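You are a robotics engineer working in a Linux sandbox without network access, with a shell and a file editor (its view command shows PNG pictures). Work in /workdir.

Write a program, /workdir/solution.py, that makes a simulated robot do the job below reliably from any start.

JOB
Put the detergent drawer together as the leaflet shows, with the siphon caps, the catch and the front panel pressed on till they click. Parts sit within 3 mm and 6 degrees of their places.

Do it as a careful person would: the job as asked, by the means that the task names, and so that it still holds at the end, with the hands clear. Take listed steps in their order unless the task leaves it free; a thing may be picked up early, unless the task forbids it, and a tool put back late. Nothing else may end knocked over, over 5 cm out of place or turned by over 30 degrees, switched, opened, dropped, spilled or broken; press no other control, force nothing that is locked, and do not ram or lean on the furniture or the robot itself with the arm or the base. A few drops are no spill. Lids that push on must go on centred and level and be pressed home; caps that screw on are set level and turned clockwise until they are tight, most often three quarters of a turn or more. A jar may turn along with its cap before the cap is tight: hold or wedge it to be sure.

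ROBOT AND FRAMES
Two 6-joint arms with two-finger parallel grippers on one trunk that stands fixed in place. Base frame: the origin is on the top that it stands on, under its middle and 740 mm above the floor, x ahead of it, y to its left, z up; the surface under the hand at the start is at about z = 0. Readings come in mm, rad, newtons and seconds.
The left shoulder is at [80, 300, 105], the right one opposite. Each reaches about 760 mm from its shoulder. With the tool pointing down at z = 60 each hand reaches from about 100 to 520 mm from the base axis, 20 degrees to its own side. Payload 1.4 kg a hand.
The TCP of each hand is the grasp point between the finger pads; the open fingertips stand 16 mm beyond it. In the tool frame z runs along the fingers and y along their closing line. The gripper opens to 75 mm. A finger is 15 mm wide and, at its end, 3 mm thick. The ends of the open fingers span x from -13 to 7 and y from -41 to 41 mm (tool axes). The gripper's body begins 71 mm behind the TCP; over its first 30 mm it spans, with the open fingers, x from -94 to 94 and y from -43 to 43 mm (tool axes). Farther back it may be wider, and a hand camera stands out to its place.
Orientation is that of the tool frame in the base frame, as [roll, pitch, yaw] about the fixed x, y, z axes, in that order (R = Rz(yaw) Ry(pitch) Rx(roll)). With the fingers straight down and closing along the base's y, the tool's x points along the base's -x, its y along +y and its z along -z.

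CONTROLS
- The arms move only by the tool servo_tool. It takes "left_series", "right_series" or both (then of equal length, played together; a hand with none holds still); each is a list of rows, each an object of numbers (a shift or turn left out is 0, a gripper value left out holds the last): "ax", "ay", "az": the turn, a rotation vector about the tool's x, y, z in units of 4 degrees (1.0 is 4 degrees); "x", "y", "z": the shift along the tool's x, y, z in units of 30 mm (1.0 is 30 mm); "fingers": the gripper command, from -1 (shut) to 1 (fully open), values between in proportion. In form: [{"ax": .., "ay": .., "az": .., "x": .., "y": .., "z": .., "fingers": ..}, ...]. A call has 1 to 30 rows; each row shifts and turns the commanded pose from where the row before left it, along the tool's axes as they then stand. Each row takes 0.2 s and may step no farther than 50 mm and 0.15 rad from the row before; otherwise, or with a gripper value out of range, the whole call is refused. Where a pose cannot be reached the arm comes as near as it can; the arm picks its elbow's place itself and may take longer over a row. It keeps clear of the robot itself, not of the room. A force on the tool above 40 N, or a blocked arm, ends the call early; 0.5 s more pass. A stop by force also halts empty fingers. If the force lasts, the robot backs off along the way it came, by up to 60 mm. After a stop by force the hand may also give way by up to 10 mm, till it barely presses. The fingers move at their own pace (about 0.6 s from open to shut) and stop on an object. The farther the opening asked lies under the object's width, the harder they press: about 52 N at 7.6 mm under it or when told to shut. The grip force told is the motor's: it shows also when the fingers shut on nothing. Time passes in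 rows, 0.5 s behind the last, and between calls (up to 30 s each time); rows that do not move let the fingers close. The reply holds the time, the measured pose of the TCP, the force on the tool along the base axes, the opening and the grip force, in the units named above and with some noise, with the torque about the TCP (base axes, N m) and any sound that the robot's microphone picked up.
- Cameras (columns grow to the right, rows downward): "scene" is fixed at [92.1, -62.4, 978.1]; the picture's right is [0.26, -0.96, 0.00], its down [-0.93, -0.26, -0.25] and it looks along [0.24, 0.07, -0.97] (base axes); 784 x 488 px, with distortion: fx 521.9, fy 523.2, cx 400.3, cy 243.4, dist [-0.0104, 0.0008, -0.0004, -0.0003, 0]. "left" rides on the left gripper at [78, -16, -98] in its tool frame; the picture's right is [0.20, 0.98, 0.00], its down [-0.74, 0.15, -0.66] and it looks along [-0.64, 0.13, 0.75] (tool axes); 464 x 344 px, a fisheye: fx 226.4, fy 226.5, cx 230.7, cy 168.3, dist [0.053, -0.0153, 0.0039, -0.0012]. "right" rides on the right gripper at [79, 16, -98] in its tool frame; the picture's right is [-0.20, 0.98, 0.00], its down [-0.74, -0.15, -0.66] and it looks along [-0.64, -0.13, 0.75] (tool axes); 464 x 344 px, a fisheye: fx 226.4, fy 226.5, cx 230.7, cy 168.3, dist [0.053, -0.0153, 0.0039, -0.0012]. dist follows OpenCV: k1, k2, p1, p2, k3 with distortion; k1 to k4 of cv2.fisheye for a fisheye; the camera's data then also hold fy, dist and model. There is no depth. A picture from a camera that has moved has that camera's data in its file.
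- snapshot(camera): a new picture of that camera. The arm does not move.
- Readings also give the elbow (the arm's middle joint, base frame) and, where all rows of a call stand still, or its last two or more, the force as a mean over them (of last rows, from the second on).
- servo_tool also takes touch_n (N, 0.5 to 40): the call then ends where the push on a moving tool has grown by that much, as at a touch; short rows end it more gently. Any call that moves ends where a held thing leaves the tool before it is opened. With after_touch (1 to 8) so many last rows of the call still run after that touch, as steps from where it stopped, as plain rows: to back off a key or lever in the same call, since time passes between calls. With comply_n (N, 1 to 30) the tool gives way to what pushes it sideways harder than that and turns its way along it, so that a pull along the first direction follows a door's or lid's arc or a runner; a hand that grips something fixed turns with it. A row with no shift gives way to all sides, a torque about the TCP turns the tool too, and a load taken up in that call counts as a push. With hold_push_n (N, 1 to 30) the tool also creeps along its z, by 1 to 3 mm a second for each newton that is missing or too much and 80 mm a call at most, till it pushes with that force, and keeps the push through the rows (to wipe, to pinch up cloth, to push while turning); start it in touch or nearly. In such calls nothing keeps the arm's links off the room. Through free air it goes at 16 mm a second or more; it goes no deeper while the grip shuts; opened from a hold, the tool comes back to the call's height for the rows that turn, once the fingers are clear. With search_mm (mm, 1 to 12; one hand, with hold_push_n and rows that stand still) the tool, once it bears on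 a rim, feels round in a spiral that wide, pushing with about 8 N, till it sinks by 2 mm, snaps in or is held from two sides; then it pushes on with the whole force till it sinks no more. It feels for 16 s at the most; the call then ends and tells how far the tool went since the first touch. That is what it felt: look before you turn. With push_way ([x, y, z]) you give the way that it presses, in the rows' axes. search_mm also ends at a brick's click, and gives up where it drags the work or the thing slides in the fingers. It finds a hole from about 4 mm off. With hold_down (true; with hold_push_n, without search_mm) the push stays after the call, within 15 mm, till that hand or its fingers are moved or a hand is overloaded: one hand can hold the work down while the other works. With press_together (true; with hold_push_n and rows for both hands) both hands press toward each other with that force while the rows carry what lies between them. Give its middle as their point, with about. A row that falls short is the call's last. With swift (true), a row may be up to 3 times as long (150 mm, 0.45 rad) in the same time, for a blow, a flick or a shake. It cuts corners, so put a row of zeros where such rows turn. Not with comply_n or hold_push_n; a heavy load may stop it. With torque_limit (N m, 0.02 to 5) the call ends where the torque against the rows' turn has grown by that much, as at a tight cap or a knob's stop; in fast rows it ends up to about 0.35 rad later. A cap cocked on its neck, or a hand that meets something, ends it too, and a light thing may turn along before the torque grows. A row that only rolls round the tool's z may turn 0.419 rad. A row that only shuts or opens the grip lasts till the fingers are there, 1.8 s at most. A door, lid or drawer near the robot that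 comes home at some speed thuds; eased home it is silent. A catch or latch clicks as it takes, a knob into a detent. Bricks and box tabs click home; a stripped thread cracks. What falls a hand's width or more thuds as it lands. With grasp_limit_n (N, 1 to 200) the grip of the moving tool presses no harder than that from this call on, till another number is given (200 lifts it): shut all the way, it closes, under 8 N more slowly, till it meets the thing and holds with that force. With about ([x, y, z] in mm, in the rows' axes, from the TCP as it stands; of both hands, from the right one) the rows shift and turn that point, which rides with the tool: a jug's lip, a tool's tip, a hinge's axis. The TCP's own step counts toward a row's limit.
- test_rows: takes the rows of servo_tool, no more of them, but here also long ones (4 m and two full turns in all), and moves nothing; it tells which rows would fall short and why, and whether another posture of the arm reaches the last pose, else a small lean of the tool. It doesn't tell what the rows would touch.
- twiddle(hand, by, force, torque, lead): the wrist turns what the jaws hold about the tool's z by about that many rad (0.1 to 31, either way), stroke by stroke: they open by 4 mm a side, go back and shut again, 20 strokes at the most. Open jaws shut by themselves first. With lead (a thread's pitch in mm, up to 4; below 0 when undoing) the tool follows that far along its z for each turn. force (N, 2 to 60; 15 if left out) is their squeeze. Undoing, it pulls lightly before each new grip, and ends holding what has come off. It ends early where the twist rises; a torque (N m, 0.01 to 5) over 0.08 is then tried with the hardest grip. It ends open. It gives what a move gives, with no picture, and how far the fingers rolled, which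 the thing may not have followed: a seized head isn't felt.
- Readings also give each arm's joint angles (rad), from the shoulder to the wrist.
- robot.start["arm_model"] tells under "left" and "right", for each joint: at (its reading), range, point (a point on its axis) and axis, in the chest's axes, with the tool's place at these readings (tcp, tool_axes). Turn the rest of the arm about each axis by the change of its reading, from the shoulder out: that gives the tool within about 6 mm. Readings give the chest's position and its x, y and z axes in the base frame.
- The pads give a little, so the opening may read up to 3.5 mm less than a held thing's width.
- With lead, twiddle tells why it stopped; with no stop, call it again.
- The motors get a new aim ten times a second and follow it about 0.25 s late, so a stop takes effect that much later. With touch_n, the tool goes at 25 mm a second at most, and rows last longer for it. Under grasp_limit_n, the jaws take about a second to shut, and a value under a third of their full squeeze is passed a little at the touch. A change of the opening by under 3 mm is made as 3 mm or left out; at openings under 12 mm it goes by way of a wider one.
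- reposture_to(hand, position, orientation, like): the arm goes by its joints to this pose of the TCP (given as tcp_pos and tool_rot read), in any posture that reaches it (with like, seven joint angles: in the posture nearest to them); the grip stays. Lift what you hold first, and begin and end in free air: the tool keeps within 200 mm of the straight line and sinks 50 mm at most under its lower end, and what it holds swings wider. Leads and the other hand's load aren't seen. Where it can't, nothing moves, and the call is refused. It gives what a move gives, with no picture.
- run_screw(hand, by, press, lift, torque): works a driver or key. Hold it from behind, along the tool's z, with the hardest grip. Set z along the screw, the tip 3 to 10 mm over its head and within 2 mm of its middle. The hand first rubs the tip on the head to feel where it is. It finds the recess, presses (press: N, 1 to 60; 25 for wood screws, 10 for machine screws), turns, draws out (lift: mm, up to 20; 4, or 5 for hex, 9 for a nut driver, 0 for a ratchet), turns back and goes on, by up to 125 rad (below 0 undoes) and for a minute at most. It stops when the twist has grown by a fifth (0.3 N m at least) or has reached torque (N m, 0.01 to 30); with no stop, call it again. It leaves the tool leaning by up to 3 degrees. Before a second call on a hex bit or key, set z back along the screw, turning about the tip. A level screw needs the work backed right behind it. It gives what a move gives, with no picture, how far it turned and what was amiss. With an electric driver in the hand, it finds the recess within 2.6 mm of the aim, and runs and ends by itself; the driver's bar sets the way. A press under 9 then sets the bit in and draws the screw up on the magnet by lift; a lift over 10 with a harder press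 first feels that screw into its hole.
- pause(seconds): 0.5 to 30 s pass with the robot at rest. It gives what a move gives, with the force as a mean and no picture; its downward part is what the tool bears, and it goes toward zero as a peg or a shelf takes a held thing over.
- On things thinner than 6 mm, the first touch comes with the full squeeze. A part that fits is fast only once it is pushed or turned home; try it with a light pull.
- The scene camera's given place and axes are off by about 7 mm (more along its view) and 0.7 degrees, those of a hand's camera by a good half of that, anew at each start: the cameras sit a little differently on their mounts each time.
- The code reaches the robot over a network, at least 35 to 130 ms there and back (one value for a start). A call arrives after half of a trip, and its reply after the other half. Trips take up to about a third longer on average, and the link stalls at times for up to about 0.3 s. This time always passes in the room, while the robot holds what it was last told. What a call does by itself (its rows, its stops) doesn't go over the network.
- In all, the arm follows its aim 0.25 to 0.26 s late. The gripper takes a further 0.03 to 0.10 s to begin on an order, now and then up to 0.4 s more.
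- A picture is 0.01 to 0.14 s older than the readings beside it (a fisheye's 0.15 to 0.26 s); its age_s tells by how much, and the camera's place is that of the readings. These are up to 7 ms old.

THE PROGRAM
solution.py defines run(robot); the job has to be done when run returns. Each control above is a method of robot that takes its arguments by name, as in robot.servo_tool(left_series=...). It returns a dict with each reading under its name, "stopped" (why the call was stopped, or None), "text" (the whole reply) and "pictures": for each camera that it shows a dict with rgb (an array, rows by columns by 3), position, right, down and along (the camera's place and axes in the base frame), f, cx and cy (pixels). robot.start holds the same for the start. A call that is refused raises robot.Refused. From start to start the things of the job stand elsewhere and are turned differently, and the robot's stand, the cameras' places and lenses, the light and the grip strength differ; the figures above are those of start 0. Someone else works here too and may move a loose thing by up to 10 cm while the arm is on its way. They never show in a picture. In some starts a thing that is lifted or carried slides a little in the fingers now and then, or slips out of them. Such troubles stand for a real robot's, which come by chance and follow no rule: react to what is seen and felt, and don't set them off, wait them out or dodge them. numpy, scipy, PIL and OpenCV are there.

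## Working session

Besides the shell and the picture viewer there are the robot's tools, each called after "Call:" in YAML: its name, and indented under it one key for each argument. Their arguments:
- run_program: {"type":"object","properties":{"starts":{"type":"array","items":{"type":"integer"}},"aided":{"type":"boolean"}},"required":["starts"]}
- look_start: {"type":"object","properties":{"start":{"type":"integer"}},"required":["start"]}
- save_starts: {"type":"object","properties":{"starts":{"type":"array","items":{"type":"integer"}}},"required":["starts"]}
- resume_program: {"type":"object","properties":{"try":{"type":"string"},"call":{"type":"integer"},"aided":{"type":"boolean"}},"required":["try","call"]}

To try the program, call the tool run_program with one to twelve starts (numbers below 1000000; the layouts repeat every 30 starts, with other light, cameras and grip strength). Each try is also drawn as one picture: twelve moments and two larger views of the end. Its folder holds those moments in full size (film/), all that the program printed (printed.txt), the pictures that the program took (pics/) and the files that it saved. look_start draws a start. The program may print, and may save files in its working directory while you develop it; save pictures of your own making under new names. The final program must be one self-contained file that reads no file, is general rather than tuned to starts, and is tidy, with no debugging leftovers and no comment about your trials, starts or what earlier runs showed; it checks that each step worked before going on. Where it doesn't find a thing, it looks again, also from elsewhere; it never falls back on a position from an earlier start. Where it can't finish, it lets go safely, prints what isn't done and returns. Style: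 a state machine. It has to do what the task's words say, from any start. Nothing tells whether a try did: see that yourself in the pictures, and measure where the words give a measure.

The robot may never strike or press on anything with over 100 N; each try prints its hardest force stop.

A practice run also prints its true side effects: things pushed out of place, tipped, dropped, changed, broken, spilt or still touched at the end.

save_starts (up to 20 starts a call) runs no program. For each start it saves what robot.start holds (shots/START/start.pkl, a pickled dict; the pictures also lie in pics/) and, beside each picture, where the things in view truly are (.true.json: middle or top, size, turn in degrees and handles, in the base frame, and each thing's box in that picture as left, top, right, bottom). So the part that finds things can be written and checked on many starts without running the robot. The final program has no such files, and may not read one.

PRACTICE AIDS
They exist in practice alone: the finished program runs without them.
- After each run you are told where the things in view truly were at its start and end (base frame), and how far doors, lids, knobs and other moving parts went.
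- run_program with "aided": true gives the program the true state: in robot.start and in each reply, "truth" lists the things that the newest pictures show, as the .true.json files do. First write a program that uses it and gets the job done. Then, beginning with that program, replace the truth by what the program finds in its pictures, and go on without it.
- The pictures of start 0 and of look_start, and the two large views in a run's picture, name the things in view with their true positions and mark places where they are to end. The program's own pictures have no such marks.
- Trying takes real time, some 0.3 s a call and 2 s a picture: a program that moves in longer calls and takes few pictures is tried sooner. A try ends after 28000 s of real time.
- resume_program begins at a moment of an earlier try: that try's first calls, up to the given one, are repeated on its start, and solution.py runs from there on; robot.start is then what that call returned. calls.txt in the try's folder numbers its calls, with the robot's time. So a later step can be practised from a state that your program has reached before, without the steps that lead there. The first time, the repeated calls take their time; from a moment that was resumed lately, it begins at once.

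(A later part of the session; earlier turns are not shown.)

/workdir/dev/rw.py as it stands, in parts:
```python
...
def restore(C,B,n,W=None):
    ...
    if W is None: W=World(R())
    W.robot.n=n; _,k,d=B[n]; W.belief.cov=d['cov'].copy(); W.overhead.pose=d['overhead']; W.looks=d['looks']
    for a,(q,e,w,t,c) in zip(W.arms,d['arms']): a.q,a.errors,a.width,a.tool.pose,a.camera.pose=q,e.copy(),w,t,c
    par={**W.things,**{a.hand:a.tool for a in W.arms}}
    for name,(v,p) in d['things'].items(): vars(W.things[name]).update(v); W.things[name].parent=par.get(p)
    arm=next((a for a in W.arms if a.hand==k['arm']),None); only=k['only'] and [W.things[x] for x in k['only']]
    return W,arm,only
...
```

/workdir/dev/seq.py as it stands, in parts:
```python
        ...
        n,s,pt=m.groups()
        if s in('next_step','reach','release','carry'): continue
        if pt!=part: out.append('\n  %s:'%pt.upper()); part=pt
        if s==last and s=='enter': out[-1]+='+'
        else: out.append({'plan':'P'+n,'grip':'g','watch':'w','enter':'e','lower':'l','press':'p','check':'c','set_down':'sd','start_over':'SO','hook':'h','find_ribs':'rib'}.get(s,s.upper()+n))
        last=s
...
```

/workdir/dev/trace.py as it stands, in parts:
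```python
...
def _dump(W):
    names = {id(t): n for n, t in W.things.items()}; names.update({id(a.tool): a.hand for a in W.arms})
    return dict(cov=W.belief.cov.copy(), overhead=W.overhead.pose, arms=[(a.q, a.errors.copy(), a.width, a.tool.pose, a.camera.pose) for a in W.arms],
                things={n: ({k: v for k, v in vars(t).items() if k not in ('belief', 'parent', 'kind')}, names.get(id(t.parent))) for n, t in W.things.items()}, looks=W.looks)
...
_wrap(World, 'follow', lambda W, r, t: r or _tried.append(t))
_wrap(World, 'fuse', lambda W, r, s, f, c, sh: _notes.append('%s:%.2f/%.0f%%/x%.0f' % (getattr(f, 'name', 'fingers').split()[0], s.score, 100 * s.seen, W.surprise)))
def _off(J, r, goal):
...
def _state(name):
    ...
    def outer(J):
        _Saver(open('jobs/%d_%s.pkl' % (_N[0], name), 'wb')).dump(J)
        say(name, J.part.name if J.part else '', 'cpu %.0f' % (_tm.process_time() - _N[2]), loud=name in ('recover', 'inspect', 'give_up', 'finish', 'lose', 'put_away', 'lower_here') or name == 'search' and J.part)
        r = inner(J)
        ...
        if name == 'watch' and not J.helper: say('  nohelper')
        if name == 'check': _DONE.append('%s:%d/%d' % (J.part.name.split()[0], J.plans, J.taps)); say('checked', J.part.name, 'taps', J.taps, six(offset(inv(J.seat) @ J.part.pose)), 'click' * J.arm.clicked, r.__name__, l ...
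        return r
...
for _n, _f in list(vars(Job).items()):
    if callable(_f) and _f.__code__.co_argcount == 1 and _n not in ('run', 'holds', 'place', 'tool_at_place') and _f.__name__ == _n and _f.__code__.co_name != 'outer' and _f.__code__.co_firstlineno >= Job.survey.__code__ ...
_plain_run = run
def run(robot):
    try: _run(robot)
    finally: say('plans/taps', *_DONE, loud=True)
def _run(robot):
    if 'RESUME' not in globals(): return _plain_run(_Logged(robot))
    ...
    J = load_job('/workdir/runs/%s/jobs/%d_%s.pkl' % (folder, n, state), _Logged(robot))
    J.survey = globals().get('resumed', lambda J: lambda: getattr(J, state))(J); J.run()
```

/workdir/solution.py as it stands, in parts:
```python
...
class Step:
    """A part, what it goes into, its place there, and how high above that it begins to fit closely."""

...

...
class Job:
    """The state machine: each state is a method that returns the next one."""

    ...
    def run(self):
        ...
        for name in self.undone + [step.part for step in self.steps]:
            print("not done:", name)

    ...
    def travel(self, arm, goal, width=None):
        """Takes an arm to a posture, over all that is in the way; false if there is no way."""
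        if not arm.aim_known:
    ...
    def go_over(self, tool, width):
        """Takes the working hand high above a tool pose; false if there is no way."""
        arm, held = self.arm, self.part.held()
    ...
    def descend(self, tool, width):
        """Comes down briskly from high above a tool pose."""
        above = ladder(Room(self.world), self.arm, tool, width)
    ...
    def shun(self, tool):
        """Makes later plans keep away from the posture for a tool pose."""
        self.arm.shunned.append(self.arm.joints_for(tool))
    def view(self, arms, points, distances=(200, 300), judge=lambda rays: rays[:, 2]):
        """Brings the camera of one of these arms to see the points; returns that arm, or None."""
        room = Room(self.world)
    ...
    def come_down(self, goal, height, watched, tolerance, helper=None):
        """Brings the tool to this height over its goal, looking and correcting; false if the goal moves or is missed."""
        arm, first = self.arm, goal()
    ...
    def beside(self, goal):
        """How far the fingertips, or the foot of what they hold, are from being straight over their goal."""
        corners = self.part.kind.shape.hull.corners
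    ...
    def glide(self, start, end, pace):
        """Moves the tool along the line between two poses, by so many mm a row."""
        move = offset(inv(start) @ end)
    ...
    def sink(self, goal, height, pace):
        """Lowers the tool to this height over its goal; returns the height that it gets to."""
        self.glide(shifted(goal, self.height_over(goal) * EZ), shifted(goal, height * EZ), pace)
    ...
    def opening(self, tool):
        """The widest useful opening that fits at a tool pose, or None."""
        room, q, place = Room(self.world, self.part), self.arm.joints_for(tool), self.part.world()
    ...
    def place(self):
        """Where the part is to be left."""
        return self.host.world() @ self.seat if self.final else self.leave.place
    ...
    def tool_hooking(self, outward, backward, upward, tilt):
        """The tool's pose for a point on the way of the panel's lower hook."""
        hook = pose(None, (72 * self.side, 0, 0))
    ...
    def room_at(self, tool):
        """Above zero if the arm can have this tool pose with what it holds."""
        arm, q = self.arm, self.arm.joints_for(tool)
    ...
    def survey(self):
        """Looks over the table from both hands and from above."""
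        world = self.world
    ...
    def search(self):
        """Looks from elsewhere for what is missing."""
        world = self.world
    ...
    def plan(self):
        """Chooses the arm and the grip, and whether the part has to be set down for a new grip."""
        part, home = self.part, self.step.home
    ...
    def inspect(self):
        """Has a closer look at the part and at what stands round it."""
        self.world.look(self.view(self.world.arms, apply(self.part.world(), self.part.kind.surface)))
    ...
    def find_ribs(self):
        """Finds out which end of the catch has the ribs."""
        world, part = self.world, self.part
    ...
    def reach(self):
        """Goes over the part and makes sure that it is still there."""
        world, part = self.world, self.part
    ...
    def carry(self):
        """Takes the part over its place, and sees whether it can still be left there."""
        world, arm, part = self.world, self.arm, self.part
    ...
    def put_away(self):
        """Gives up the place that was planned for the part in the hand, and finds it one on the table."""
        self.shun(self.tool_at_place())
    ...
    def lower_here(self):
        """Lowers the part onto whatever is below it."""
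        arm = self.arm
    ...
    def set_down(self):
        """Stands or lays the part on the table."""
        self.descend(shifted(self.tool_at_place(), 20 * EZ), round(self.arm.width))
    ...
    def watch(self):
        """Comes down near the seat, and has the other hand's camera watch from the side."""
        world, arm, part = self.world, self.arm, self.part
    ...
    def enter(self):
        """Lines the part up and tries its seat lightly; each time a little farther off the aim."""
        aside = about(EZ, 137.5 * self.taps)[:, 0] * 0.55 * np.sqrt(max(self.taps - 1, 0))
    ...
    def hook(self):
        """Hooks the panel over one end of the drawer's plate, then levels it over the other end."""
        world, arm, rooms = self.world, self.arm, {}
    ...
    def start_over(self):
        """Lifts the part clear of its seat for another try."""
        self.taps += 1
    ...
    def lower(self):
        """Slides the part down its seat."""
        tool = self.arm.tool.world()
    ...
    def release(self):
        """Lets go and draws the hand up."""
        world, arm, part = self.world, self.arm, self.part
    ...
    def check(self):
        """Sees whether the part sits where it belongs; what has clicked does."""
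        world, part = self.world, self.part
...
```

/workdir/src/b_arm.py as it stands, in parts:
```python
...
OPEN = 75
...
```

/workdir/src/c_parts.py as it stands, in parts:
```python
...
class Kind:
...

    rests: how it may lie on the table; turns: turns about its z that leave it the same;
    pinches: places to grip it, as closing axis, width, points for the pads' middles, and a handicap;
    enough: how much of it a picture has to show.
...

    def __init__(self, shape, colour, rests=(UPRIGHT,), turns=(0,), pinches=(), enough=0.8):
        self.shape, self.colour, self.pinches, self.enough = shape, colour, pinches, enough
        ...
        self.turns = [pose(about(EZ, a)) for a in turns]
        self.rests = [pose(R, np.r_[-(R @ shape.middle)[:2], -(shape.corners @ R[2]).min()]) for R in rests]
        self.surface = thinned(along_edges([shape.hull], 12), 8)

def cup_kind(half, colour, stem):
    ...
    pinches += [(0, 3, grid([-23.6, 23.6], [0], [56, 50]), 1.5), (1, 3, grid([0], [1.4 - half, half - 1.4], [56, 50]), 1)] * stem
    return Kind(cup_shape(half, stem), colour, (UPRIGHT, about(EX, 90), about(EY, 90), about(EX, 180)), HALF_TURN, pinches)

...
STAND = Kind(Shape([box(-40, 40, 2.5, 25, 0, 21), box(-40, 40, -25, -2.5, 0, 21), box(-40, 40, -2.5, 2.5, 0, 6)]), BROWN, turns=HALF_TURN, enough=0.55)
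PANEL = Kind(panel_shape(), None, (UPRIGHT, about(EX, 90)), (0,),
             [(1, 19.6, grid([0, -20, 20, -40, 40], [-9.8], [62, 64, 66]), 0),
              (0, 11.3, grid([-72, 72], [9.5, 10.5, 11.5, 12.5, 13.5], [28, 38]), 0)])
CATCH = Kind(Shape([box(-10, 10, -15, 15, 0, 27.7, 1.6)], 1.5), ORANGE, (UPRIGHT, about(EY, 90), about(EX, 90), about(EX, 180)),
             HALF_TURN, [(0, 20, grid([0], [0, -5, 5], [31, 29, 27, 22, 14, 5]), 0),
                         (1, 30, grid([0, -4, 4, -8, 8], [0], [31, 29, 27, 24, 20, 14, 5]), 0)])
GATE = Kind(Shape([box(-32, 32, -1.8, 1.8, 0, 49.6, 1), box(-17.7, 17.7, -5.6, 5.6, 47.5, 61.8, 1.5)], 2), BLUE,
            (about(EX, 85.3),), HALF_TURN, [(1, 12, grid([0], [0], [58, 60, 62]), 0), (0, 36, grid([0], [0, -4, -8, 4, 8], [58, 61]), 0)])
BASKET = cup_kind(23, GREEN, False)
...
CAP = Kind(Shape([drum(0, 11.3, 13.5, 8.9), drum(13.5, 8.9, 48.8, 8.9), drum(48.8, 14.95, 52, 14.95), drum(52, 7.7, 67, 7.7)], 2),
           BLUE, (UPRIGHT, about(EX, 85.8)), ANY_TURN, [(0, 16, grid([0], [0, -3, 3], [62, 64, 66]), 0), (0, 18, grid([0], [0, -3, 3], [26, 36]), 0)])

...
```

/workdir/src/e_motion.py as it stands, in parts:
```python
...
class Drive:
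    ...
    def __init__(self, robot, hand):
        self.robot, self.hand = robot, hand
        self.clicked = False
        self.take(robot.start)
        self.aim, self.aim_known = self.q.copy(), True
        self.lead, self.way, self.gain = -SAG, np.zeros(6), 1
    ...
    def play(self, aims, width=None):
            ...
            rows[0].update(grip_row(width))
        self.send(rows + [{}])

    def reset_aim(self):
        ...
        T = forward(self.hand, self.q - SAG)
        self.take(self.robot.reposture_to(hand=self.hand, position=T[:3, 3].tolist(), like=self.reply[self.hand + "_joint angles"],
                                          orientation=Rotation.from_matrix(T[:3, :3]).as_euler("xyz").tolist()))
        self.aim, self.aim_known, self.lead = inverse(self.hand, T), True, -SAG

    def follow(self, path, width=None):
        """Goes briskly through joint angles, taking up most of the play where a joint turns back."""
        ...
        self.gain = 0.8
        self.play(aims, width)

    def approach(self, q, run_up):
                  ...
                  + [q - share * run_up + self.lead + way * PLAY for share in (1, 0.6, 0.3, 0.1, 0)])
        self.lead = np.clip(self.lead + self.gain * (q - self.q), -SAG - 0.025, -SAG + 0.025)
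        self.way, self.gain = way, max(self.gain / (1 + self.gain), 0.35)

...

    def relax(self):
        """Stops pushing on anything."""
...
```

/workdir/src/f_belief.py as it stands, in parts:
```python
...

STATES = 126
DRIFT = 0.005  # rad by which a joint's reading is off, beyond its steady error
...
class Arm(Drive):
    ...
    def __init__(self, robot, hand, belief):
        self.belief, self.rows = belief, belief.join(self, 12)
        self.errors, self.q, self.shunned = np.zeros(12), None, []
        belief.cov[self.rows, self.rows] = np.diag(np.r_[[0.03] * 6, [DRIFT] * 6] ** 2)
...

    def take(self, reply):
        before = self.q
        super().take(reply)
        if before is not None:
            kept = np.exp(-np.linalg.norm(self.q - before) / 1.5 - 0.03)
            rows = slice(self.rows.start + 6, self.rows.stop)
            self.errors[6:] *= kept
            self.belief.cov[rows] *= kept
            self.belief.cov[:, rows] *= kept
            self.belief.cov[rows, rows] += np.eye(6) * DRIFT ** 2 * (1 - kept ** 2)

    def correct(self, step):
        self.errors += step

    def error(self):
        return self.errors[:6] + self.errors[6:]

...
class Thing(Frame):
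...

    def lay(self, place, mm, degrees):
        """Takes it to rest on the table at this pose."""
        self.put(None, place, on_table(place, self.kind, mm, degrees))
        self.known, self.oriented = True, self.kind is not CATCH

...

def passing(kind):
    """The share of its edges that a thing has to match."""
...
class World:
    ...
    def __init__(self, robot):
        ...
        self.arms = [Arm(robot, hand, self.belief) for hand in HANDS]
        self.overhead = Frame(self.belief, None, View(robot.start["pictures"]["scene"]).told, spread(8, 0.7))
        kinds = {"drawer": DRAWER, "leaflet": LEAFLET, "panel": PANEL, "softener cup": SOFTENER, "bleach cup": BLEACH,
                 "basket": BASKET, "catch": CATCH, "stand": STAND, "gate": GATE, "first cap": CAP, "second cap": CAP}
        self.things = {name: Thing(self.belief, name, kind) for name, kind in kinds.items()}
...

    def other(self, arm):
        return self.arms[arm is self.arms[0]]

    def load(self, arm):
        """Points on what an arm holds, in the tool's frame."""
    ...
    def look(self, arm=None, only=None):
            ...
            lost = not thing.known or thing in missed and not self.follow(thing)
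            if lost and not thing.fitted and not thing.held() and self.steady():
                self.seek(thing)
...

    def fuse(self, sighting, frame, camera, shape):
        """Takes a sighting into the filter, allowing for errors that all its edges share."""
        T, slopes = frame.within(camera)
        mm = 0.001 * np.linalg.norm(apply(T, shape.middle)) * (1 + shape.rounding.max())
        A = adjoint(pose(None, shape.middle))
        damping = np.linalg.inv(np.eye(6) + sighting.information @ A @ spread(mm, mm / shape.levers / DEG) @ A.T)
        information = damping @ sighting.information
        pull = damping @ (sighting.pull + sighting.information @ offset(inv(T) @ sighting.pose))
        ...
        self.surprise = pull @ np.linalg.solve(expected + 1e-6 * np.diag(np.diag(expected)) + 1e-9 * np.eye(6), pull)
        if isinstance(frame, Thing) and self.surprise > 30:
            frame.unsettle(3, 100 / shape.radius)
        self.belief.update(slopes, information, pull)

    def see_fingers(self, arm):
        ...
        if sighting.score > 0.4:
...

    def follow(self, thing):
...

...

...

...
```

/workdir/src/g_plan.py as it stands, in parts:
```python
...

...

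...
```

```bash
cd /workdir/dev; cat rl.py fake.py replay.py; python3 - <<'E'
from rl import load
C,B=load('017_start129')
for n in (3,4,5):
    print(C[n][0],[k for k in C[n][2].keys()])
print(C[4][2]['text'][:300])
E
```

```text
"reading a run's log"
import pickle,glob
def load(run):
    f=open(glob.glob('/workdir/runs/'+run+'*/log.pkl')[0] if '/' not in run else run,'rb'); out=[]
    while True:
        try: out.append(pickle.load(f))
        except Exception: break
    calls=[c for c in out if c[0]!='belief']; beliefs={c[1]['n']:c for c in out if c[0]=='belief'}
    return calls,beliefs
"kinematic stand-in with perfect sight, to test the logic on whole layouts"
from truthw import *
import re
class Fake:
    class Refused(Exception): pass
    def __init__(s,n):
        s.start=start(n); s.r=dict(s.start); s.rows=s.calls=s.pics=0
        s.T={h:pose(Rotation.from_euler('xyz',s.r[h+'_tool_rot']).as_matrix(),s.r[h+'_tcp_pos']) for h in HANDS}; s.q={h:inverse(h,s.T[h]) for h in HANDS}
    def put(s,h):
        T=forward(h,s.q[h]); s.r[h+'_tcp_pos']=T[:3,3].tolist(); s.r[h+'_tool_rot']=Rotation.from_matrix(T[:3,:3]).as_euler('xyz').tolist()
    def servo_tool(s,**k):
        s.r=dict(s.r,stopped=None,text='heard: snap' if s.state=='press' else ''); s.calls+=1
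        for h in HANDS:
            for r in k.get(h+'_series',[]):
                v=np.array([r.get(a,0) for a in('x','y','z','ax','ay','az')])*np.r_[[30]*3,[4*DEG]*3]; assert np.linalg.norm(v[:3])<50 and np.linalg.norm(v[3:])<.15
                s.T[h]=s.T[h]@nudge(v); s.rows+=1; a=inverse(h,s.T[h]); assert leeway(a)>-.01,a
                s.q[h]=np.clip(s.q[h],a+SAG-PLAY,a+SAG+PLAY)
                if 'fingers' in r:
                    w=(r['fingers']+1)*37.6; J=s.job
                    s.r[h+'_gripper_width']=max(w,J.take.width-1) if s.state=='grip' and J.arm.hand==h else w
            s.put(h)
        return s.r
def look(W,arm=None,only=None):
    W.looks+=1; W.robot.pics+=1
    for t in W.known(): t.look=W.looks
World.look=look
import builtins
def ribbing(view,T):
    ribbing.n=getattr(ribbing,'n',-1)+1; return 2.0*(ribbing.n%4==0)
Job.find_ribs.__globals__['ribbing']=ribbing
def simulate(n,verbose=False):
    f=Fake(n); J=Job(f); f.job=J; W=J.world; L=layout(n)
    if 'leaflet' not in L: L['leaflet']=pose(about(EZ,-90),[560,-300,0])
    for name,T in L.items():
        if name=='gate': W.gate.known=True
        else: W.things[name].lay(T,1,1)
    state=J.survey; out=[]; t=time.time()
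    for i in range(400):
        if not state: break
        f.state=state.__name__
        if verbose: print(f.state,J.part and J.part.name,f.rows)
        if f.state in('inspect','search','recover','give_up','put_away','start_over','lose','lower_here') and J.part: out.append(f.state+':'+J.part.name)
        try: state=state()
        except Halted as e: out.append('HALT %s %s %s'%(f.state,J.part and J.part.name,e)); break
        if f.state=='reach' and state.__name__=='plan': out.append('noway:'+J.part.name)
        if f.state=='grip' and state.__name__=='plan': out.append('nogrip:'+J.part.name)
        if f.state=='watch' and not J.helper: out.append('nohelper:'+J.part.name)
    print(n,'rows',f.rows,'calls',f.calls,'pics',f.pics,'sim %.0f'%(f.rows*.2+f.calls*.6),'cpu %.0f'%(time.time()-t),*out,flush=True)
if __name__=='__main__':
    for n in eval(sys.argv[1]): simulate(n,len(sys.argv)>2)
"replay.py run [last call]: runs /workdir/solution.py on a run's logged replies, in /tmp/replay"
import sys,os,shutil
sys.path[:0]=['/workdir','/workdir/dev']
from rl import load
C,B=load(sys.argv[1]); last=int(sys.argv[2]) if len(sys.argv)>2 else len(C)-1
d='/tmp/replay/'+sys.argv[1]; shutil.rmtree(d,ignore_errors=True); os.makedirs(d); os.chdir(d)
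import solution
class R:
    start=C[0][2]; n=0
    class Refused(Exception): pass
    def __getattr__(s,name):
        def call(**k):
            R.n+=1
            if R.n>last or C[R.n][0]!=name: raise SystemExit('ends at %d'%R.n)
            return C[R.n][2]
        return call
solution.run(R())
snapshot ['stopped', 'text', 'taken', 'truth', 'pictures']
snapshot ['stopped', 'text', 'taken', 'truth', 'pictures']
snapshot ['stopped', 'text', 'taken', 'truth', 'pictures']
taken
```

```bash
cd /workdir; cp -r src dev/src_v2; python3 - <<'E'
import re
def sub(path, old, new, n=1):
    s=open(path).read(); assert s.count(old)==n, (path, old, s.count(old)); open(path,'w').write(s.replace(old,new))
p='src/e_motion.py'
sub(p,'''        self.robot, self.hand = robot, hand
        self.clicked = False
        self.take(robot.start)
''','''        self.robot, self.hand, self.other = robot, hand, None
        self.clicked = False
        self.read(robot.start)
''')
sub(p,'''    def take(self, reply):
        self.reply = reply
        R = Rotation.from_euler("xyz", reply[self.hand + "_tool_rot"]).as_matrix()
        self.q = inverse(self.hand, pose(R, reply[self.hand + "_tcp_pos"]))
        self.width = reply[self.hand + "_gripper_width"]
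        self.clicked |= bool(re.search("^heard:.*(snap|click)", reply["text"], re.MULTILINE))

    def send(self, rows):
        for i in range(0, len(rows), 30):
            self.take(self.robot.servo_tool(**{self.hand + "_series": rows[i:i + 30]}))
            if self.reply["stopped"] or re.search("out of reach|would meet", self.reply["text"]):
                self.aim, self.aim_known, self.way = self.q - SAG, False, np.zeros(6)
                raise Halted(self, self.reply["stopped"] or "it fell short")

    def play(self, aims, width=None):
''','''    def read(self, reply):
        R = Rotation.from_euler("xyz", reply[self.hand + "_tool_rot"]).as_matrix()
        self.q = inverse(self.hand, pose(R, reply[self.hand + "_tcp_pos"]))
        self.posture = reply[self.hand + "_joint angles"]
        self.width, self.squeeze = reply[self.hand + "_gripper_width"], reply[self.hand + "_finger_force"]

    def take(self, reply):
        """Takes in the reply to a move of this arm. A stop sets the aims of both arms to where they are."""
        self.clicked |= bool(re.search("^heard:.*(snap|click)", reply["text"], re.MULTILINE))
        for arm in (self, self.other):
            arm.read(reply)
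            if reply["stopped"]:
                arm.aim, arm.aim_known, arm.way = arm.q, True, np.zeros(6)

    def send(self, rows):
        for i in range(0, len(rows), 30):
            reply = self.robot.servo_tool(**{self.hand + "_series": rows[i:i + 30]})
            self.take(reply)
            if reply["stopped"]:
                raise Halted(self, reply["stopped"])
            if re.search("out of reach|would meet", reply["text"]):
                self.aim, self.aim_known, self.way = self.q - SAG, False, np.zeros(6)
                raise Halted(self, "it fell short")

    def play(self, aims, width=None, still=1):
''')
sub(p,"self.send(rows + [{}])","self.send(rows + [{}] * still)")
sub(p,'''        self.take(self.robot.reposture_to(hand=self.hand, position=T[:3, 3].tolist(), like=self.reply[self.hand + "_joint angles"],
                                          orientation=Rotation.from_matrix(T[:3, :3]).as_euler("xyz").tolist()))
        self.aim, self.aim_known, self.lead = inverse(self.hand, T), True, -SAG
''','''        try:
            reply = self.robot.reposture_to(hand=self.hand, position=T[:3, 3].tolist(), like=self.posture,
                                            orientation=Rotation.from_matrix(T[:3, :3]).as_euler("xyz").tolist())
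        except self.robot.Refused:
            return
        self.aim, self.aim_known, self.lead = inverse(self.hand, T), True, -SAG
        self.take(reply)
''')
sub(p,"        self.play(aims, width)\n","        self.play(aims, width, still)\n")
sub(p,"def follow(self, path, width=None):","def follow(self, path, width=None, still=3):")
sub(p,'''        self.lead = np.clip(self.lead + self.gain * (q - self.q), -SAG - 0.025, -SAG + 0.025)
''','''        excess = self.lead + SAG + self.gain * (q - self.q)
        self.lead = np.clip(excess, -0.04, 0.04) - SAG
        self.aim_known &= np.abs(excess).max() < 0.04
''')
sub(p,'''    def relax(self):''','''    def creep(self, q):
        """Goes a little farther toward these angles, with the joints that need not turn back."""
        self.play([self.aim + np.where((q - self.q) * self.way > 0, q - self.q, 0)])

    def relax(self):''')

p='src/c_parts.py'
sub(p,"[62, 64, 66]), 0),\n              (0, 11.3","[65, 67]), 0),\n              (0, 11.3")
sub(p,'''    rests: how it may lie on the table; turns: turns about its z that leave it the same;
''','''    rests: how it may be laid out on the table; falls: how else it may come to lie;
    turns: turns about its z that leave it the same;
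''')
sub(p,"def __init__(self, shape, colour, rests=(UPRIGHT,), turns=(0,), pinches=(), enough=0.8):","def __init__(self, shape, colour, rests=(UPRIGHT,), falls=(), turns=(0,), pinches=(), enough=0.8):")
sub(p,'''        self.rests = [pose(R, np.r_[-(R @ shape.middle)[:2], -(shape.corners @ R[2]).min()]) for R in rests]
''','''        self.rests = [pose(R, np.r_[-(R @ shape.middle)[:2], -(shape.corners @ R[2]).min()]) for R in rests + falls]
        self.usual = len(rests)
''')
sub(p,"(UPRIGHT, about(EX, 90), about(EY, 90), about(EX, 180)), HALF_TURN, pinches)","(UPRIGHT,), (about(EX, 90), about(EY, 90), about(EX, 180)), HALF_TURN, pinches)")
sub(p,"(UPRIGHT, about(EX, 90)), (0,),","(UPRIGHT, about(EX, 90)), (), (0,),")
sub(p,"ORANGE, (UPRIGHT, about(EY, 90), about(EX, 90), about(EX, 180)),\n             HALF_TURN, [","ORANGE, (UPRIGHT, about(EY, 90)),\n             (about(EX, 90), about(EX, 180)), HALF_TURN,\n             [")
sub(p,"                         (1, 30, grid","              (1, 30, grid")
sub(p,"(about(EX, 85.3),), HALF_TURN,","(about(EX, 85.3),), (), HALF_TURN,")
sub(p,"(UPRIGHT, about(EX, 85.8)), ANY_TURN,","(UPRIGHT, about(EX, 85.8)), (), ANY_TURN,")

p='src/f_belief.py'
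sub(p,"STATES = 126","STATES = 132")
sub(p,"self.errors, self.q, self.shunned = np.zeros(12), None, []","self.errors, self.shunned = np.zeros(12), []")
sub(p,'''        if before is not None:
            kept = np.exp(-np.linalg.norm(self.q - before) / 1.5 - 0.03)
            rows = slice(self.rows.start + 6, self.rows.stop)
            self.errors[6:] *= kept
            self.belief.cov[rows] *= kept
            self.belief.cov[:, rows] *= kept
            self.belief.cov[rows, rows] += np.eye(6) * DRIFT ** 2 * (1 - kept ** 2)
''','''        kept = np.exp(-np.linalg.norm(self.q - before) / 1.5 - 0.03)
        rows = slice(self.rows.start + 6, self.rows.stop)
        self.errors[6:] *= kept
        self.belief.cov[rows] *= kept
        self.belief.cov[:, rows] *= kept
        self.belief.cov[rows, rows] += np.eye(6) * DRIFT ** 2 * (1 - kept ** 2)
''')
sub(p,'''        self.overhead = Frame(''','''        self.arms[0].other, self.arms[1].other = self.arms[::-1]
        self.guise = Frame(self.belief, None, np.eye(4), 0)
        self.overhead = Frame(''')
sub(p,'''    def other(self, arm):
        return self.arms[arm is self.arms[0]]

''','''    def pinch(self, thing, arm, grasp):
        """Gives a thing to an arm. Its camera will always misjudge it in the same way: that is the thing's guise."""
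        thing.pinch(arm, grasp)
        self.guise.put(thing, np.eye(4), misjudgement(thing.kind.shape, thing.within(arm.camera)[0]))

''')
sub(p,'''def passing(kind):''','''def misjudgement(shape, T):
    """Covariance of the errors that all edges share when a camera has a shape at this pose."""
    ray = shape.middle - inv(T)[:3, 3]
    mm = 0.001 * np.linalg.norm(ray) * (1 + shape.rounding.max() / 2)
    depth = np.r_[0.001 * ray * np.linalg.norm(ray) / shape.radius, 0, 0, 0]
    A = adjoint(pose(None, shape.middle))
    return A @ (spread(mm, mm / shape.levers / DEG) + np.outer(depth, depth)) @ A.T


def passing(kind):''')
sub(p,"            if lost and not thing.fitted and not thing.held() and self.steady():","            if lost and thing.parent in (None, self.stand) and self.steady():")
sub(p,'''        mm = 0.001 * np.linalg.norm(apply(T, shape.middle)) * (1 + shape.rounding.max())
        A = adjoint(pose(None, shape.middle))
        damping = np.linalg.inv(np.eye(6) + sighting.information @ A @ spread(mm, mm / shape.levers / DEG) @ A.T)
''','''        damping = np.linalg.inv(np.eye(6) + sighting.information @ misjudgement(shape, T) * (0.2 if frame is self.guise else 1))
''')
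sub(p,'''        if isinstance(frame, Thing) and self.surprise > 30:
            frame.unsettle(3, 100 / shape.radius)
        self.belief.update(slopes, information, pull)
''','''        if self.surprise > 30 and suspect:
            suspect.unsettle(3, 100 / suspect.kind.shape.radius)
        elif self.surprise > 60:
            return False
        self.belief.update(slopes, information, pull)
        return True
''')
sub(p,'''    def fuse(self, sighting, frame, camera, shape):
        """Takes a sighting into the filter, allowing for errors that all its edges share."""
''','''    def fuse(self, sighting, frame, camera, shape, suspect):
        """Takes a sighting into the filter. If it is far off, the suspect has slid; without one it is left out."""
''')
sub(p,"self.fuse(sighting, arm.tool, arm.camera, shape)","self.fuse(sighting, arm.tool, arm.camera, shape, None)")
sub(p,"self.fuse(sighting, thing, camera, kind.shape)","self.fuse(sighting, thing, camera, kind.shape, thing)")
sub(p,'''        T, slopes = thing.within(self.camera)
        shape = thing.kind.shape
''','''        own = thing.held() and thing.parent is self.camera.parent
        frame, shape = self.guise if own else thing, thing.kind.shape
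        T, slopes = frame.within(self.camera)
''')
sub(p,'''        if sighting.score < 0.6 and (thing.parent or thing.handled):
''','''        loose = own or not thing.held() and not thing.fitted
        if sighting.score < 0.6 and loose and (thing.parent or thing.handled):
''')
sub(p,'''        if sighting.score > passing(thing.kind):
            self.fuse(sighting, thing, self.camera, shape)
            thing.look = self.looks
''','''        suspect = thing if loose else self.drawer if thing.fitted and not self.seen(self.drawer) else None
        if sighting.score > passing(thing.kind) and self.fuse(sighting, frame, self.camera, shape, suspect):
            thing.look = self.looks
''')
E
grep -n "other(" src/*.py dev/*.py | head -20; grep -n "\.reply" src/*.py dev/trace.py
```

```text
src/g_plan.py:64:        other = self.world.other(arm)
src/g_plan.py:281:    screens = room.world.other(arm).screens(3) + [(t.kind.shape, t.world(), -0.3) for t in room.world.known()]
src/h_job.py:70:        self.park(self.world.other(arm))
src/h_job.py:342:        self.helper = self.view([world.other(arm)], points, (200, 330), lambda rays: 2 * (rays @ own) ** 2 + 2 * (rays[:, 2] + 0.6) ** 2)
dev/fz.py:7:        W,arm,only=restore(C,B,n,W); o=W.other(arm); held=[t for t in W.things.values() if t.parent is o.tool]
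```

```bash
cd /workdir; python3 - <<'E'
import re
def sub(path, old, new, n=1):
    s=open(path).read(); assert s.count(old)==n, (path, old, s.count(old)); open(path,'w').write(s.replace(old,new))
p='src/f_belief.py'
sub(p,'''        return np.array(seeds)

''','''        return seeds

    def perches(self, kind, seeds):
        """Places in and on the drawer that the camera could take for these on the table."""
        eye = self.camera.world()[:3, 3] - kind.shape.middle[2] * EZ
        places = [seed + (eye - seed) * level / eye[2] for seed in seeds for level in (FLOOR, RIM / 2, RIM)]
        return [p for p in places if DRAWER.shape.hull.distance(apply(inv(self.drawer.world()), p)) < 5]

''')
sub(p,"            return np.array(grid(range(430, 680, 60), range(-420, 321, 60), [0]), float)","            return grid(range(430, 680, 60), range(-420, 321, 60), [0])")
sub(p,'''        """Poses on the table at which a thing's silhouette suits the picture, the best first, each with its rest."""''',
'''        """Poses at which a thing's silhouette suits the picture, the best first, each with the number of its rest."""''')
sub(p,'''        found = []
        rests = kind.rests if thing.handled else kind.rests[:2 if kind in (PANEL, CATCH, CAP) else 1]
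        for seed, rest in itertools.product(self.seeds(kind, share * free), rests):
            upright = abs(rest[2, 2]) > 0.9
''','''        found, seeds, rests = [], self.seeds(kind, share * free), kind.rests[:kind.usual]
        if thing.handled and kind is not PANEL:
            seeds, rests = seeds + self.perches(kind, seeds), kind.rests
        for seed, (number, rest) in itertools.product(seeds, enumerate(rests)):
            upright = abs(rest[2, 2]) > 0.9
''')
sub(p,"middle[2]) - middle), rest))","middle[2]) - middle), number))")
sub(p,'''        for score, T, rest in sorted(found, key=lambda f: -f[0])[:60]:
            same = (other_rest is rest and apart(kind, T, other) < 0.6 * kind.shape.radius for _, other, other_rest in best)
            if len(best) < 8 and (not best or score > 0.7 * best[0][0]) and not any(same):
                best.append((score, T, rest))
''','''        for score, T, number in sorted(found, key=lambda f: -f[0])[:60 + 100 * thing.handled]:
            same = (n == number and apart(kind, T, other) < min(0.6 * kind.shape.radius, 18 + 100 * (kind.colour is None))
                    for _, other, n in best)
            if len(best) < 8 + 8 * thing.handled and (not best or score > 0.7 * best[0][0]) and not any(same):
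                best.append((score, T, number))
''')
sub(p,'''        for score, T, rest in self.guesses(thing, share, free):
            guess = inv(camera.world()) @ T
            slopes = adjoint(inv(guess)) @ camera.motion()
            loose = on_table(T, kind, 20, 4) if kind is LEAFLET else on_table(T, kind, 2 + 0.05 * kind.shape.radius, 6)
''','''        for score, T, number in self.guesses(thing, share, free):
            guess, perched = inv(camera.world()) @ T, T[2, 3] > kind.rests[number][2, 3] + 1
            slopes = adjoint(inv(guess)) @ camera.motion()
            loose = on_table(T, kind, 20, 4) if kind is LEAFLET else on_table(T, kind, 2 + 0.05 * kind.shape.radius, 6, 1 + 30 * perched)
''')
sub(p,"                results.append((sighting.score + score, rest, sighting))","                results.append((sighting.score + score - 0.12 * (number >= kind.usual) - 0.06 * perched, number, perched, sighting))")
sub(p,'''            _, rest, sighting = max(results, key=lambda r: r[0])
            before = thing.world()
            thing.lay(levelled(kind, camera.world() @ sighting.pose, rest), 60, 20)
''','''            _, number, perched, sighting = max(results, key=lambda r: r[0])
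            before, T = thing.world(), camera.world() @ sighting.pose
            thing.lay(T if perched else levelled(kind, T, kind.rests[number]), 60, 20, 1 + 50 * perched)
''')
sub(p,'''    def lay(self, place, mm, degrees):
        """Takes it to rest on the table at this pose."""
        self.put(None, place, on_table(place, self.kind, mm, degrees))
''','''    def lay(self, place, mm, degrees, uneven=1):
        """Takes it to rest at this pose."""
        self.put(None, place, on_table(place, self.kind, mm, degrees, uneven))
''')

p='src/g_plan.py'
sub(p,"other = self.world.other(arm)\n        for points, radius in zip(self.cloud(other, other.q[None]), (5, BALL)):","for points, radius in zip(self.cloud(arm.other, arm.other.q[None]), (5, BALL)):")
sub(p,"room.world.other(arm).screens(3)","arm.other.screens(3)")
sub(p,"sum(3 * np.exp(-((low[k] - q) ** 2).sum(1) / 0.3 ** 2) for q in arm.shunned)","sum(weight * np.exp(-((low[k] - q) ** 2).sum(1) / 0.3 ** 2) for q, weight in arm.shunned)")
sub(p,'''    take, fit = (np.array([result[0][0] for result in results]) for results in (takes, fits))
''','''    take, fit = (np.array([result[0][0] for result in results]) for results in (takes, fits))
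    fit += 3 * (poses[:, 2, 2] > -np.cos(35 * DEG))
''')
sub(p,'''        rests = kind.rests[:1]
        if thing.world()[2, 2] < 0.9:
            rests.append(nearest_rest(kind, thing.world(), kind.rests))
''','''        up = thing.world()[2, 2]
        rests = kind.rests[:1 if up > -0.9 else 3] + [nearest_rest(kind, thing.world(), kind.rests)] * bool(abs(up) < 0.9)
''')
sub(p,"roles = [*take, *(take + bare[0]), *(fit + bare[0]), bare[0] + bare[-1]]","roles = [*take, *(fit + bare[0])] + [role + b for role in (*take, bare[0]) for b in bare]")
sub(p,'''def plan_set_down(world, arm, thing, width, rng):
    """A station at which an arm can stand or lay what it holds on the table."""
    kind, room, grasp = thing.kind, Room(world), inv(thing.pose)
    rests = [np.eye(4), nearest_rest(kind, thing.world(), kind.rests)]
''','''def plan_set_down(world, arm, thing, grasp, width, rng):
    """A station at which an arm can stand or lay on the table what it holds with this grasp, or None."""
    kind, room = thing.kind, Room(world)
    rests = [kind.rests[0], nearest_rest(kind, thing.world(), kind.rests)]
''')
sub(p,'''def raised(q, angle):''','''def plan_push(world, thing):
    """The arm that can best push on a thing's top with shut fingers, its tool's pose on the thing, and its point of touch."""
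    top, room = np.r_[thing.kind.shape.middle[:2], thing.kind.shape.high[2]], Room(world, thing)
    turns = np.array([about(EZ, yaw) @ about(EY, 180 + tilt) for yaw, tilt in grid(range(0, 360, 15), range(-40, 41, 10))])
    tips = FINGER_END[:2].mean(0) - np.outer(np.sign(turns[:, 2, 0].round(2)), 5 * EX)
    poses = np.array([pose(R, top - R @ tip) for R, tip in zip(turns, tips)])
    costs = np.array([station_costs(room, arm, thing.world() @ poses, np.zeros(len(poses), int), np.full(len(poses), 20))
                      for arm in world.arms]) + 6 * (1 + turns[:, 2, 2])
    a, k = np.unravel_index(costs.argmin(), costs.shape)
    return (world.arms[a], poses[k], tips[k]) if np.isfinite(costs[a, k]) else None


def raised(q, angle):''')
sub(p,'''    i = i[np.argsort(costs[i])][:150]
    i = i[room.clear_of_robot(arm, q[i], 70)][:30]
''','''    i = i[np.argsort(costs[i])]
    i = i[room.clear_of_robot(arm, q[i], 60)][:30]
''')
E
cat > src/h_job.py <<'E'
# ---------------------------------------------------------------- the job

class Step:
    """A part, what it goes into, its place there, and how high above that it begins to fit closely."""

    def __init__(self, part, host, home, entry, clicks=False):
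        self.part, self.host, self.home, self.entry, self.clicks = part, host, pose(None, home), entry, clicks


STEPS = [Step("panel", "drawer", (0, -120.8, 0), RIM, True),
         Step("catch", "drawer", (36.45, 92.2, 34), RIM - 34, True),
         Step("gate", "drawer", (-29.5, 65.3, FLOOR), RIM - FLOOR),
         Step("basket", "drawer", (-29.5, -76.5, FLOOR), RIM - FLOOR),
         Step("bleach cup", "drawer", (36.5, 26.7, FLOOR), RIM - FLOOR),
         Step("softener cup", "drawer", (36.5, -61.5, FLOOR), RIM - FLOOR),
         Step("first cap", "bleach cup", (0, 0, 4.5), 28, True),
         Step("second cap", "softener cup", (0, 0, 4.5), 28, True)]

OVER_OWN_SIDE = np.array([-0.70, -0.25, 1.95, 1.2, 0.7, 1.8])
OVER_MIDDLE = np.array([0.63, 0, 1.4, 1.3, 1.32, 1.45])
ASIDE = PARKED - 0.6 * np.eye(6)[0]
HOVER = 4.0
PRESS_IN_GRIP, PRESS_WITH_TIPS, PRESS_LIGHTLY = 26, 35, 12  # N
MOST_PLANS, MOST_TAPS, MOST_PUSHES, MOST_HALTS = 14, 12, 2, 30

# The way of the panel's lower hook: outward, backward and upward from its place, the panel's tilt and its swing. It comes
# down beside the drawer's plate, nudges that from the front, slips in behind it, and takes the drawer along till both fit.
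HOOKING = [(12, -4, RIM + HOVER, 8, 0), (12, -4, 33, 8, 0), (12, 2, 33, 8, 0), (1.5, 5, 33, 8, 0), (-7, 9, 33, 8, 2),
           (-9.5, 11, 35, 0, 2.8), (-9.5, 11, 22, 0, 2.8)]


class Job:
    """The state machine: each state is a method that returns the next one."""

    def __init__(self, robot):
        self.world, self.rng = World(robot), np.random.default_rng(0)
        self.steps, self.undone = list(STEPS), []
        self.step = self.part = self.host = self.arm = self.helper = self.halted = self.interrupted = None
        self.plans = self.taps = self.pushes = self.halts = 0

    def run(self):
        state = self.survey
        while state and self.halts < MOST_HALTS + 10:
            try:
                state = state()
            except Halted as halt:
                print("halted:", halt)
                self.halted, self.interrupted, self.halts = halt.arm, state, self.halts + 1
                state = self.recover if self.halts < MOST_HALTS else self.abandon
        for name in self.undone + [step.part for step in self.steps]:
            print("not done:", name)

    # -- moves that the states share

    def travel(self, arm, goal, width=None):
        """Takes an arm to a posture, over all that is in the way; false if there is no way."""
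        if not arm.aim_known:
            arm.reset_aim()
        path = route(Room(self.world), arm, goal, OPEN if self.world.load(arm) is None else round(arm.width), self.rng)
        if path is not None:
            arm.follow(path, width)
        return path is not None

    def park(self, arm):
        if np.abs(arm.q - ASIDE).max() > 0.1:
            self.travel(arm, ASIDE, 0)

    def go_over(self, tool, width):
        """Takes the working hand high above a tool pose; false if there is no way."""
        arm, held = self.arm, self.part.held()
        self.park(arm.other)
        return self.travel(arm, ladder(Room(self.world), arm, tool, width)[-1], None if held else width)

    def descend(self, tool, width):
        """Comes down briskly from high above a tool pose."""
        above = ladder(Room(self.world), self.arm, tool, width)
        self.arm.follow(above[::-2] + above[:1], None if self.part.held() else width, 1)

    def rise(self, arm):
        arm.follow(ladder(Room(self.world), arm, arm.tool.world(), round(arm.width))[1:])

    def shun(self, tool, weight=3):
        """Makes later plans keep away from the posture for a tool pose."""
        self.arm.shunned.append((self.arm.joints_for(tool), weight))

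    def view(self, arms, points, distances=(200, 300), judge=lambda rays: rays[:, 2]):
        """Brings the camera of one of these arms to see the points; returns that arm, or None."""
        room = Room(self.world)
        views = [(cost, q, arm) for arm in arms for cost, q in viewpoints(room, arm, points, distances, self.rng, judge)]
        return next((arm for _, q, arm in sorted(views, key=lambda view: view[0]) if self.travel(arm, q, 0)), None)

    def around(self, point):
        return [t for t in self.world.things.values() if t is self.part or np.linalg.norm((t.middle() - point)[:2]) < 150 + t.kind.shape.radius]

    def come_down(self, goal, height, watched, tolerance, helper=None):
        """Brings the tool to this height over its goal, looking and correcting; false if the goal moves or is missed."""
        arm, first = self.arm, goal()
        run_up = arm.run_up(shifted(first, height * EZ))
        for extra in (2.5 * (arm.gain > 0.7), 0, 0, 0):
            arm.approach(arm.joints_for(shifted(goal(), (height + extra) * EZ)), run_up)
            for camera in (arm, helper) if helper else (arm,):
                self.world.look(camera, watched)
            if not self.part.known or np.linalg.norm(goal()[:3, 3] - first[:3, 3]) > 12 or self.part.held() and not self.holds():
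                return False
            if self.beside(goal()) < tolerance:
                return True
        return self.beside(goal()) < 3

    def beside(self, goal):
        """How far the fingertips, or the foot of what they hold, are from being straight over their goal."""
        corners = self.part.kind.shape.hull.corners
        points = apply(self.part.pose, corners[corners[:, 2] < 1]) if self.part.held() else tip_points(20)[::8]
        return np.linalg.norm((apply(self.arm.tool.world(), points) - apply(goal, points))[:, :2], axis=1).max()

    def glide(self, start, end, pace):
        """Moves the tool along the line between two poses, by so many mm a row."""
        move = offset(inv(start) @ end)
        shares = np.linspace(0, 1, int(np.linalg.norm(move * [1, 1, 1, 120, 120, 120]) / pace) + 2)[1:]
        self.arm.glide(self.arm.joints_for(np.array([start @ nudge(move * share) for share in shares])))

    def sink(self, goal, height, pace):
        """Lowers the tool to this height over its goal; returns the height that it gets to."""
        self.glide(shifted(goal, self.height_over(goal) * EZ), shifted(goal, height * EZ), pace)
        return self.height_over(goal)

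    def height_over(self, goal):
        return apply(self.arm.tool.world(), PAD)[2] - apply(goal, PAD)[2]

    def bear_down(self, point, most):
        """Pushes straight down with this point of the tool, harder and harder up to so many newtons, until it clicks."""
        arm = self.arm
        rest, tool = arm.aim, arm.tool.world()
        per_newton = arm.bending(point, -tool[2, :3]) + 0.1 * (arm.joints_for(shifted(tool, -EZ)) - arm.q)
        force = 0
        while force < most and not arm.clicked:
            force, before = min(max(force + 4.5, 8), most), force
            arm.play([rest + f * per_newton for f in ((before + force) / 2, force)])
        arm.play([rest + f * per_newton for f in np.linspace(force, 0, 4)[1:]])

    def opening(self, tool):
        """The widest useful opening that fits at a tool pose, or None."""
        room, q, place = Room(self.world, self.part), self.arm.joints_for(tool), self.part.world()
        gaps = {width: room.near_gap(self.arm, q, width) for width in np.minimum(self.width + np.array([20, 14, 10, 7]), OPEN)
                if width < self.width + 8 or not catches(self.part.kind, inv(place) @ tool, width, place[2, :3], 1.5)}
        return next((width for width, gap in gaps.items() if gap > min(max(gaps.values()) - 0.1, 0) and gap > -2), None)

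    def holds(self):
        return max(self.width - 4.5, 0.8) < self.arm.width < self.width + 3

    def place(self):
        """Where the part is to be left."""
        return self.host.world() @ self.seat if self.final else self.leave.place

    def tool_at_part(self):
        return self.part.world() @ self.grasp

    def tool_at_place(self):
        return self.place() @ inv(self.part.pose)

    def tool_hooking(self, outward, backward, upward, tilt, swing):
        """The tool's pose for a point on the way of the panel's lower hook."""
        hook = pose(None, (72 * self.side, 0, 0))
        moved = pose(about(EZ, -swing * self.side) @ about(EY, tilt * self.side), (outward * self.side, backward, upward))
        return self.place() @ hook @ moved @ inv(hook) @ inv(self.part.pose)

    def room_at(self, tool):
        """Above zero if the arm can have this tool pose with what it holds."""
        arm, q = self.arm, self.arm.joints_for(tool)
        return min(100 * leeway(q), Room(self.world).near_gap(arm, q, round(arm.width)) + 3, own_gap(arm.hand, q) + 3)

    def can_leave(self):
        """Whether the arm can leave the part at its place. On the table, the planned tool pose serves if need be."""
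        if not self.final and self.room_at(self.tool_at_place()) <= 0:
            place = self.leave.place @ self.leave.grasp @ self.part.pose
            self.leave.place = shifted(place, max(-apply(place, self.part.kind.surface)[:, 2].min(), 0) * EZ)
            self.leave.grasp = inv(self.part.pose)
        return self.room_at(self.tool_at_place()) > 0

    def misfit(self):
        """How far the part is beside and above its seat, and by how many degrees it is turned."""
        error = offset(inv(self.host.world() @ self.seat) @ self.part.world())
        return np.linalg.norm(error[:2]), error[2], np.linalg.norm(error[3:5] if self.part.kind is CAP else error[3:]) / DEG

    def drop_into_seat(self):
        """Takes the part to be in its seat, anywhere between its last height and the bottom."""
        half = max(self.misfit()[1], 0) / 2 * (not self.arm.clicked)
        self.part.put(self.host, shifted(self.seat, half * EZ), spread([1.5, 1.5, 1.5 + half], 2))
        self.part.look = 0

    # -- the states

    def survey(self):
        """Looks over the table from both hands and from above."""
        world = self.world
        for arm in world.arms:
            arm.follow([raised(arm.q, arm.q[1] + 0.25), OVER_OWN_SIDE], 0)
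        for camera in (None, *world.arms):
            world.look(camera)
        for arm in world.arms:
            arm.follow([OVER_MIDDLE])
            world.look(arm)
            arm.follow([ASIDE])
        world.look()
        return self.search

    def search(self):
        """Looks from elsewhere for what is missing."""
        world = self.world
        wanted = [self.part] if self.part else list(world.things.values())
        spots = np.array(grid((420, 160), (-150, 150, -450, 450), [20])) + self.rng.normal(size=(8, 3)) * [30, 30, 0]
        if self.part:
            spots = np.vstack([self.part.middle() * [1, 1, 0] + 20 * EZ] * 2 + [spots])
            spots = spots[np.argsort(np.linalg.norm(spots - spots[0], axis=1))][:6]
            for arm in world.arms:
                self.park(arm)
            world.look()
        for spot in spots:
            if all(thing.known for thing in wanted):
                break
            world.look(self.view(world.arms, spot[None], (280, 380)))
        return self.plan if self.part else self.next_step

    def next_step(self):
        if not self.steps:
            return self.finish
        self.step, self.plans = self.steps[0], 0
        self.part, self.host = self.world.things[self.step.part], self.world.things[self.step.host]
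        for arm in self.world.arms:
            arm.shunned = []
        return self.plan if self.host.known and (self.host.fitted or self.host is self.world.drawer) else self.give_up

    def give_up(self):
        self.undone.append(self.steps.pop(0).part)
        return self.next_step

    def plan(self):
        """Chooses the arm and the grip, and whether the part has to be set down for a new grip."""
        part, home = self.part, self.step.home
        self.plans += 1 if part.known else 3
        if self.plans > MOST_PLANS:
            return self.give_up
        if not part.known:
            return self.search
        if not part.oriented:
            return self.find_ribs
        plan = plan_move(self.world, part, self.host.world() @ home, self.host.kind.shape.high[2] - home[2, 3] + 12, self.rng)
        if plan is None:
            return self.inspect
        self.take, self.leave, self.final = plan
        self.arm, self.grasp, self.width = self.take.arm, self.take.grasp, self.take.width
        self.seat, self.helper = inv(self.host.world()) @ self.leave.place, None
        self.taps = self.pushes = 0
        part.turn_over(inv(part.world()) @ self.take.place)
        return self.reach

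    def inspect(self):
        """Has a closer look at the part and at what stands round it."""
        self.world.look(self.view(self.world.arms, apply(self.part.world(), self.part.kind.surface)))
        return self.plan

    def find_ribs(self):
        """Finds out which end of the catch has the ribs."""
        world, part = self.world, self.part
        middle = pose(None, part.kind.shape.middle)
        ways = [middle @ pose(about(EX, angle)) @ inv(middle) for angle in (0, 90, 180, 270)]
        scores, rays_used = np.zeros(4), np.zeros((1, 3))
        for _ in range(4):
            T = part.world()
            lying, along = abs(T[2, 0]) > 0.9, T[:3, 1] if abs(T[2, 1]) < 0.7 else T[:3, 2]
            arm = self.view(world.arms, apply(T, part.kind.surface), (150, 240), lambda rays: (rays @ rays_used.T > 0.985).sum(1)
                            + (5 * rays[:, 2] if lying else 4 * np.abs(rays[:, 2] + 0.65) - 2 * np.abs(rays @ along)))
            world.look(arm, [part])
            if not part.known:
                return self.plan
            if apart(part.kind, T, part.world()) > 12:
                scores[:] = 0
            if arm and world.seen(part):
                rays_used = np.vstack([rays_used, unit(part.middle() - arm.camera.world()[:3, 3])])
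                scores = np.maximum(scores, [ribbing(world.view, part.within(arm.camera)[0] @ way) for way in ways])
            if scores.max() > max(0.8, 2 * np.sort(scores)[-2]):
                break
        else:
            scores += [0.8 * ((part.world() @ way)[2, 2] < -0.9) for way in ways]
        T = part.world() @ ways[scores.argmax()]
        if scores.argmax():
            part.lay(levelled(part.kind, T, nearest_rest(part.kind, T, part.kind.rests)), 1.5, 2)
        part.oriented = True
        return self.plan

    def reach(self):
        """Goes over the part and makes sure that it is still there."""
        world, part = self.world, self.part
        before = part.world()
        if not self.go_over(before @ self.grasp, OPEN):
            self.shun(before @ self.grasp)
            return self.plan
        world.look(self.arm, self.around(part.middle()))
        if not world.seen(part):
            self.shun(before @ self.grasp, 0.7)
            return self.inspect
        return self.straddle if part.oriented and apart(part.kind, before, part.world()) < 12 else self.plan

    def straddle(self):
        """Comes down with a finger on either side of the part."""
        world, arm, part, goal = self.world, self.arm, self.part, self.tool_at_part
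        width = self.opening(goal())
        if width is None:
            self.shun(goal())
            return self.plan
        self.descend(shifted(goal(), (self.take.stroke + 6) * EZ), width)
        for tolerance in (2.5, 2.5, 4):
            if not (self.come_down(goal, self.take.stroke - 2, [part], 1.6) and part.oriented):
                return self.back_off
            self.sink(goal(), 0.3, 5)
            world.look(arm, [part])
            if 1.2 < self.height_over(goal()) < 6:
                arm.creep(arm.joints_for(shifted(arm.tool.world(), -self.height_over(goal()) * EZ)))
            if abs(self.height_over(goal())) < tolerance and self.beside(goal()) < tolerance:
                return self.grip
            part.unsettle(1, 2)
            self.sink(goal(), self.take.stroke, 8)
        self.shun(goal())
        return self.back_off

    def grip(self):
        """Shuts the fingers on the part and lifts it."""
        arm, width = self.arm, self.arm.width
        arm.fingers(max(self.width - 8, 0))
        if self.holds():
            self.world.pinch(self.part, arm, self.grasp)
            self.rise(arm)
            return self.carry
        arm.fingers(width)
        self.shun(self.tool_at_part())
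        self.part.unsettle(3, 5)
        return self.back_off

    def back_off(self):
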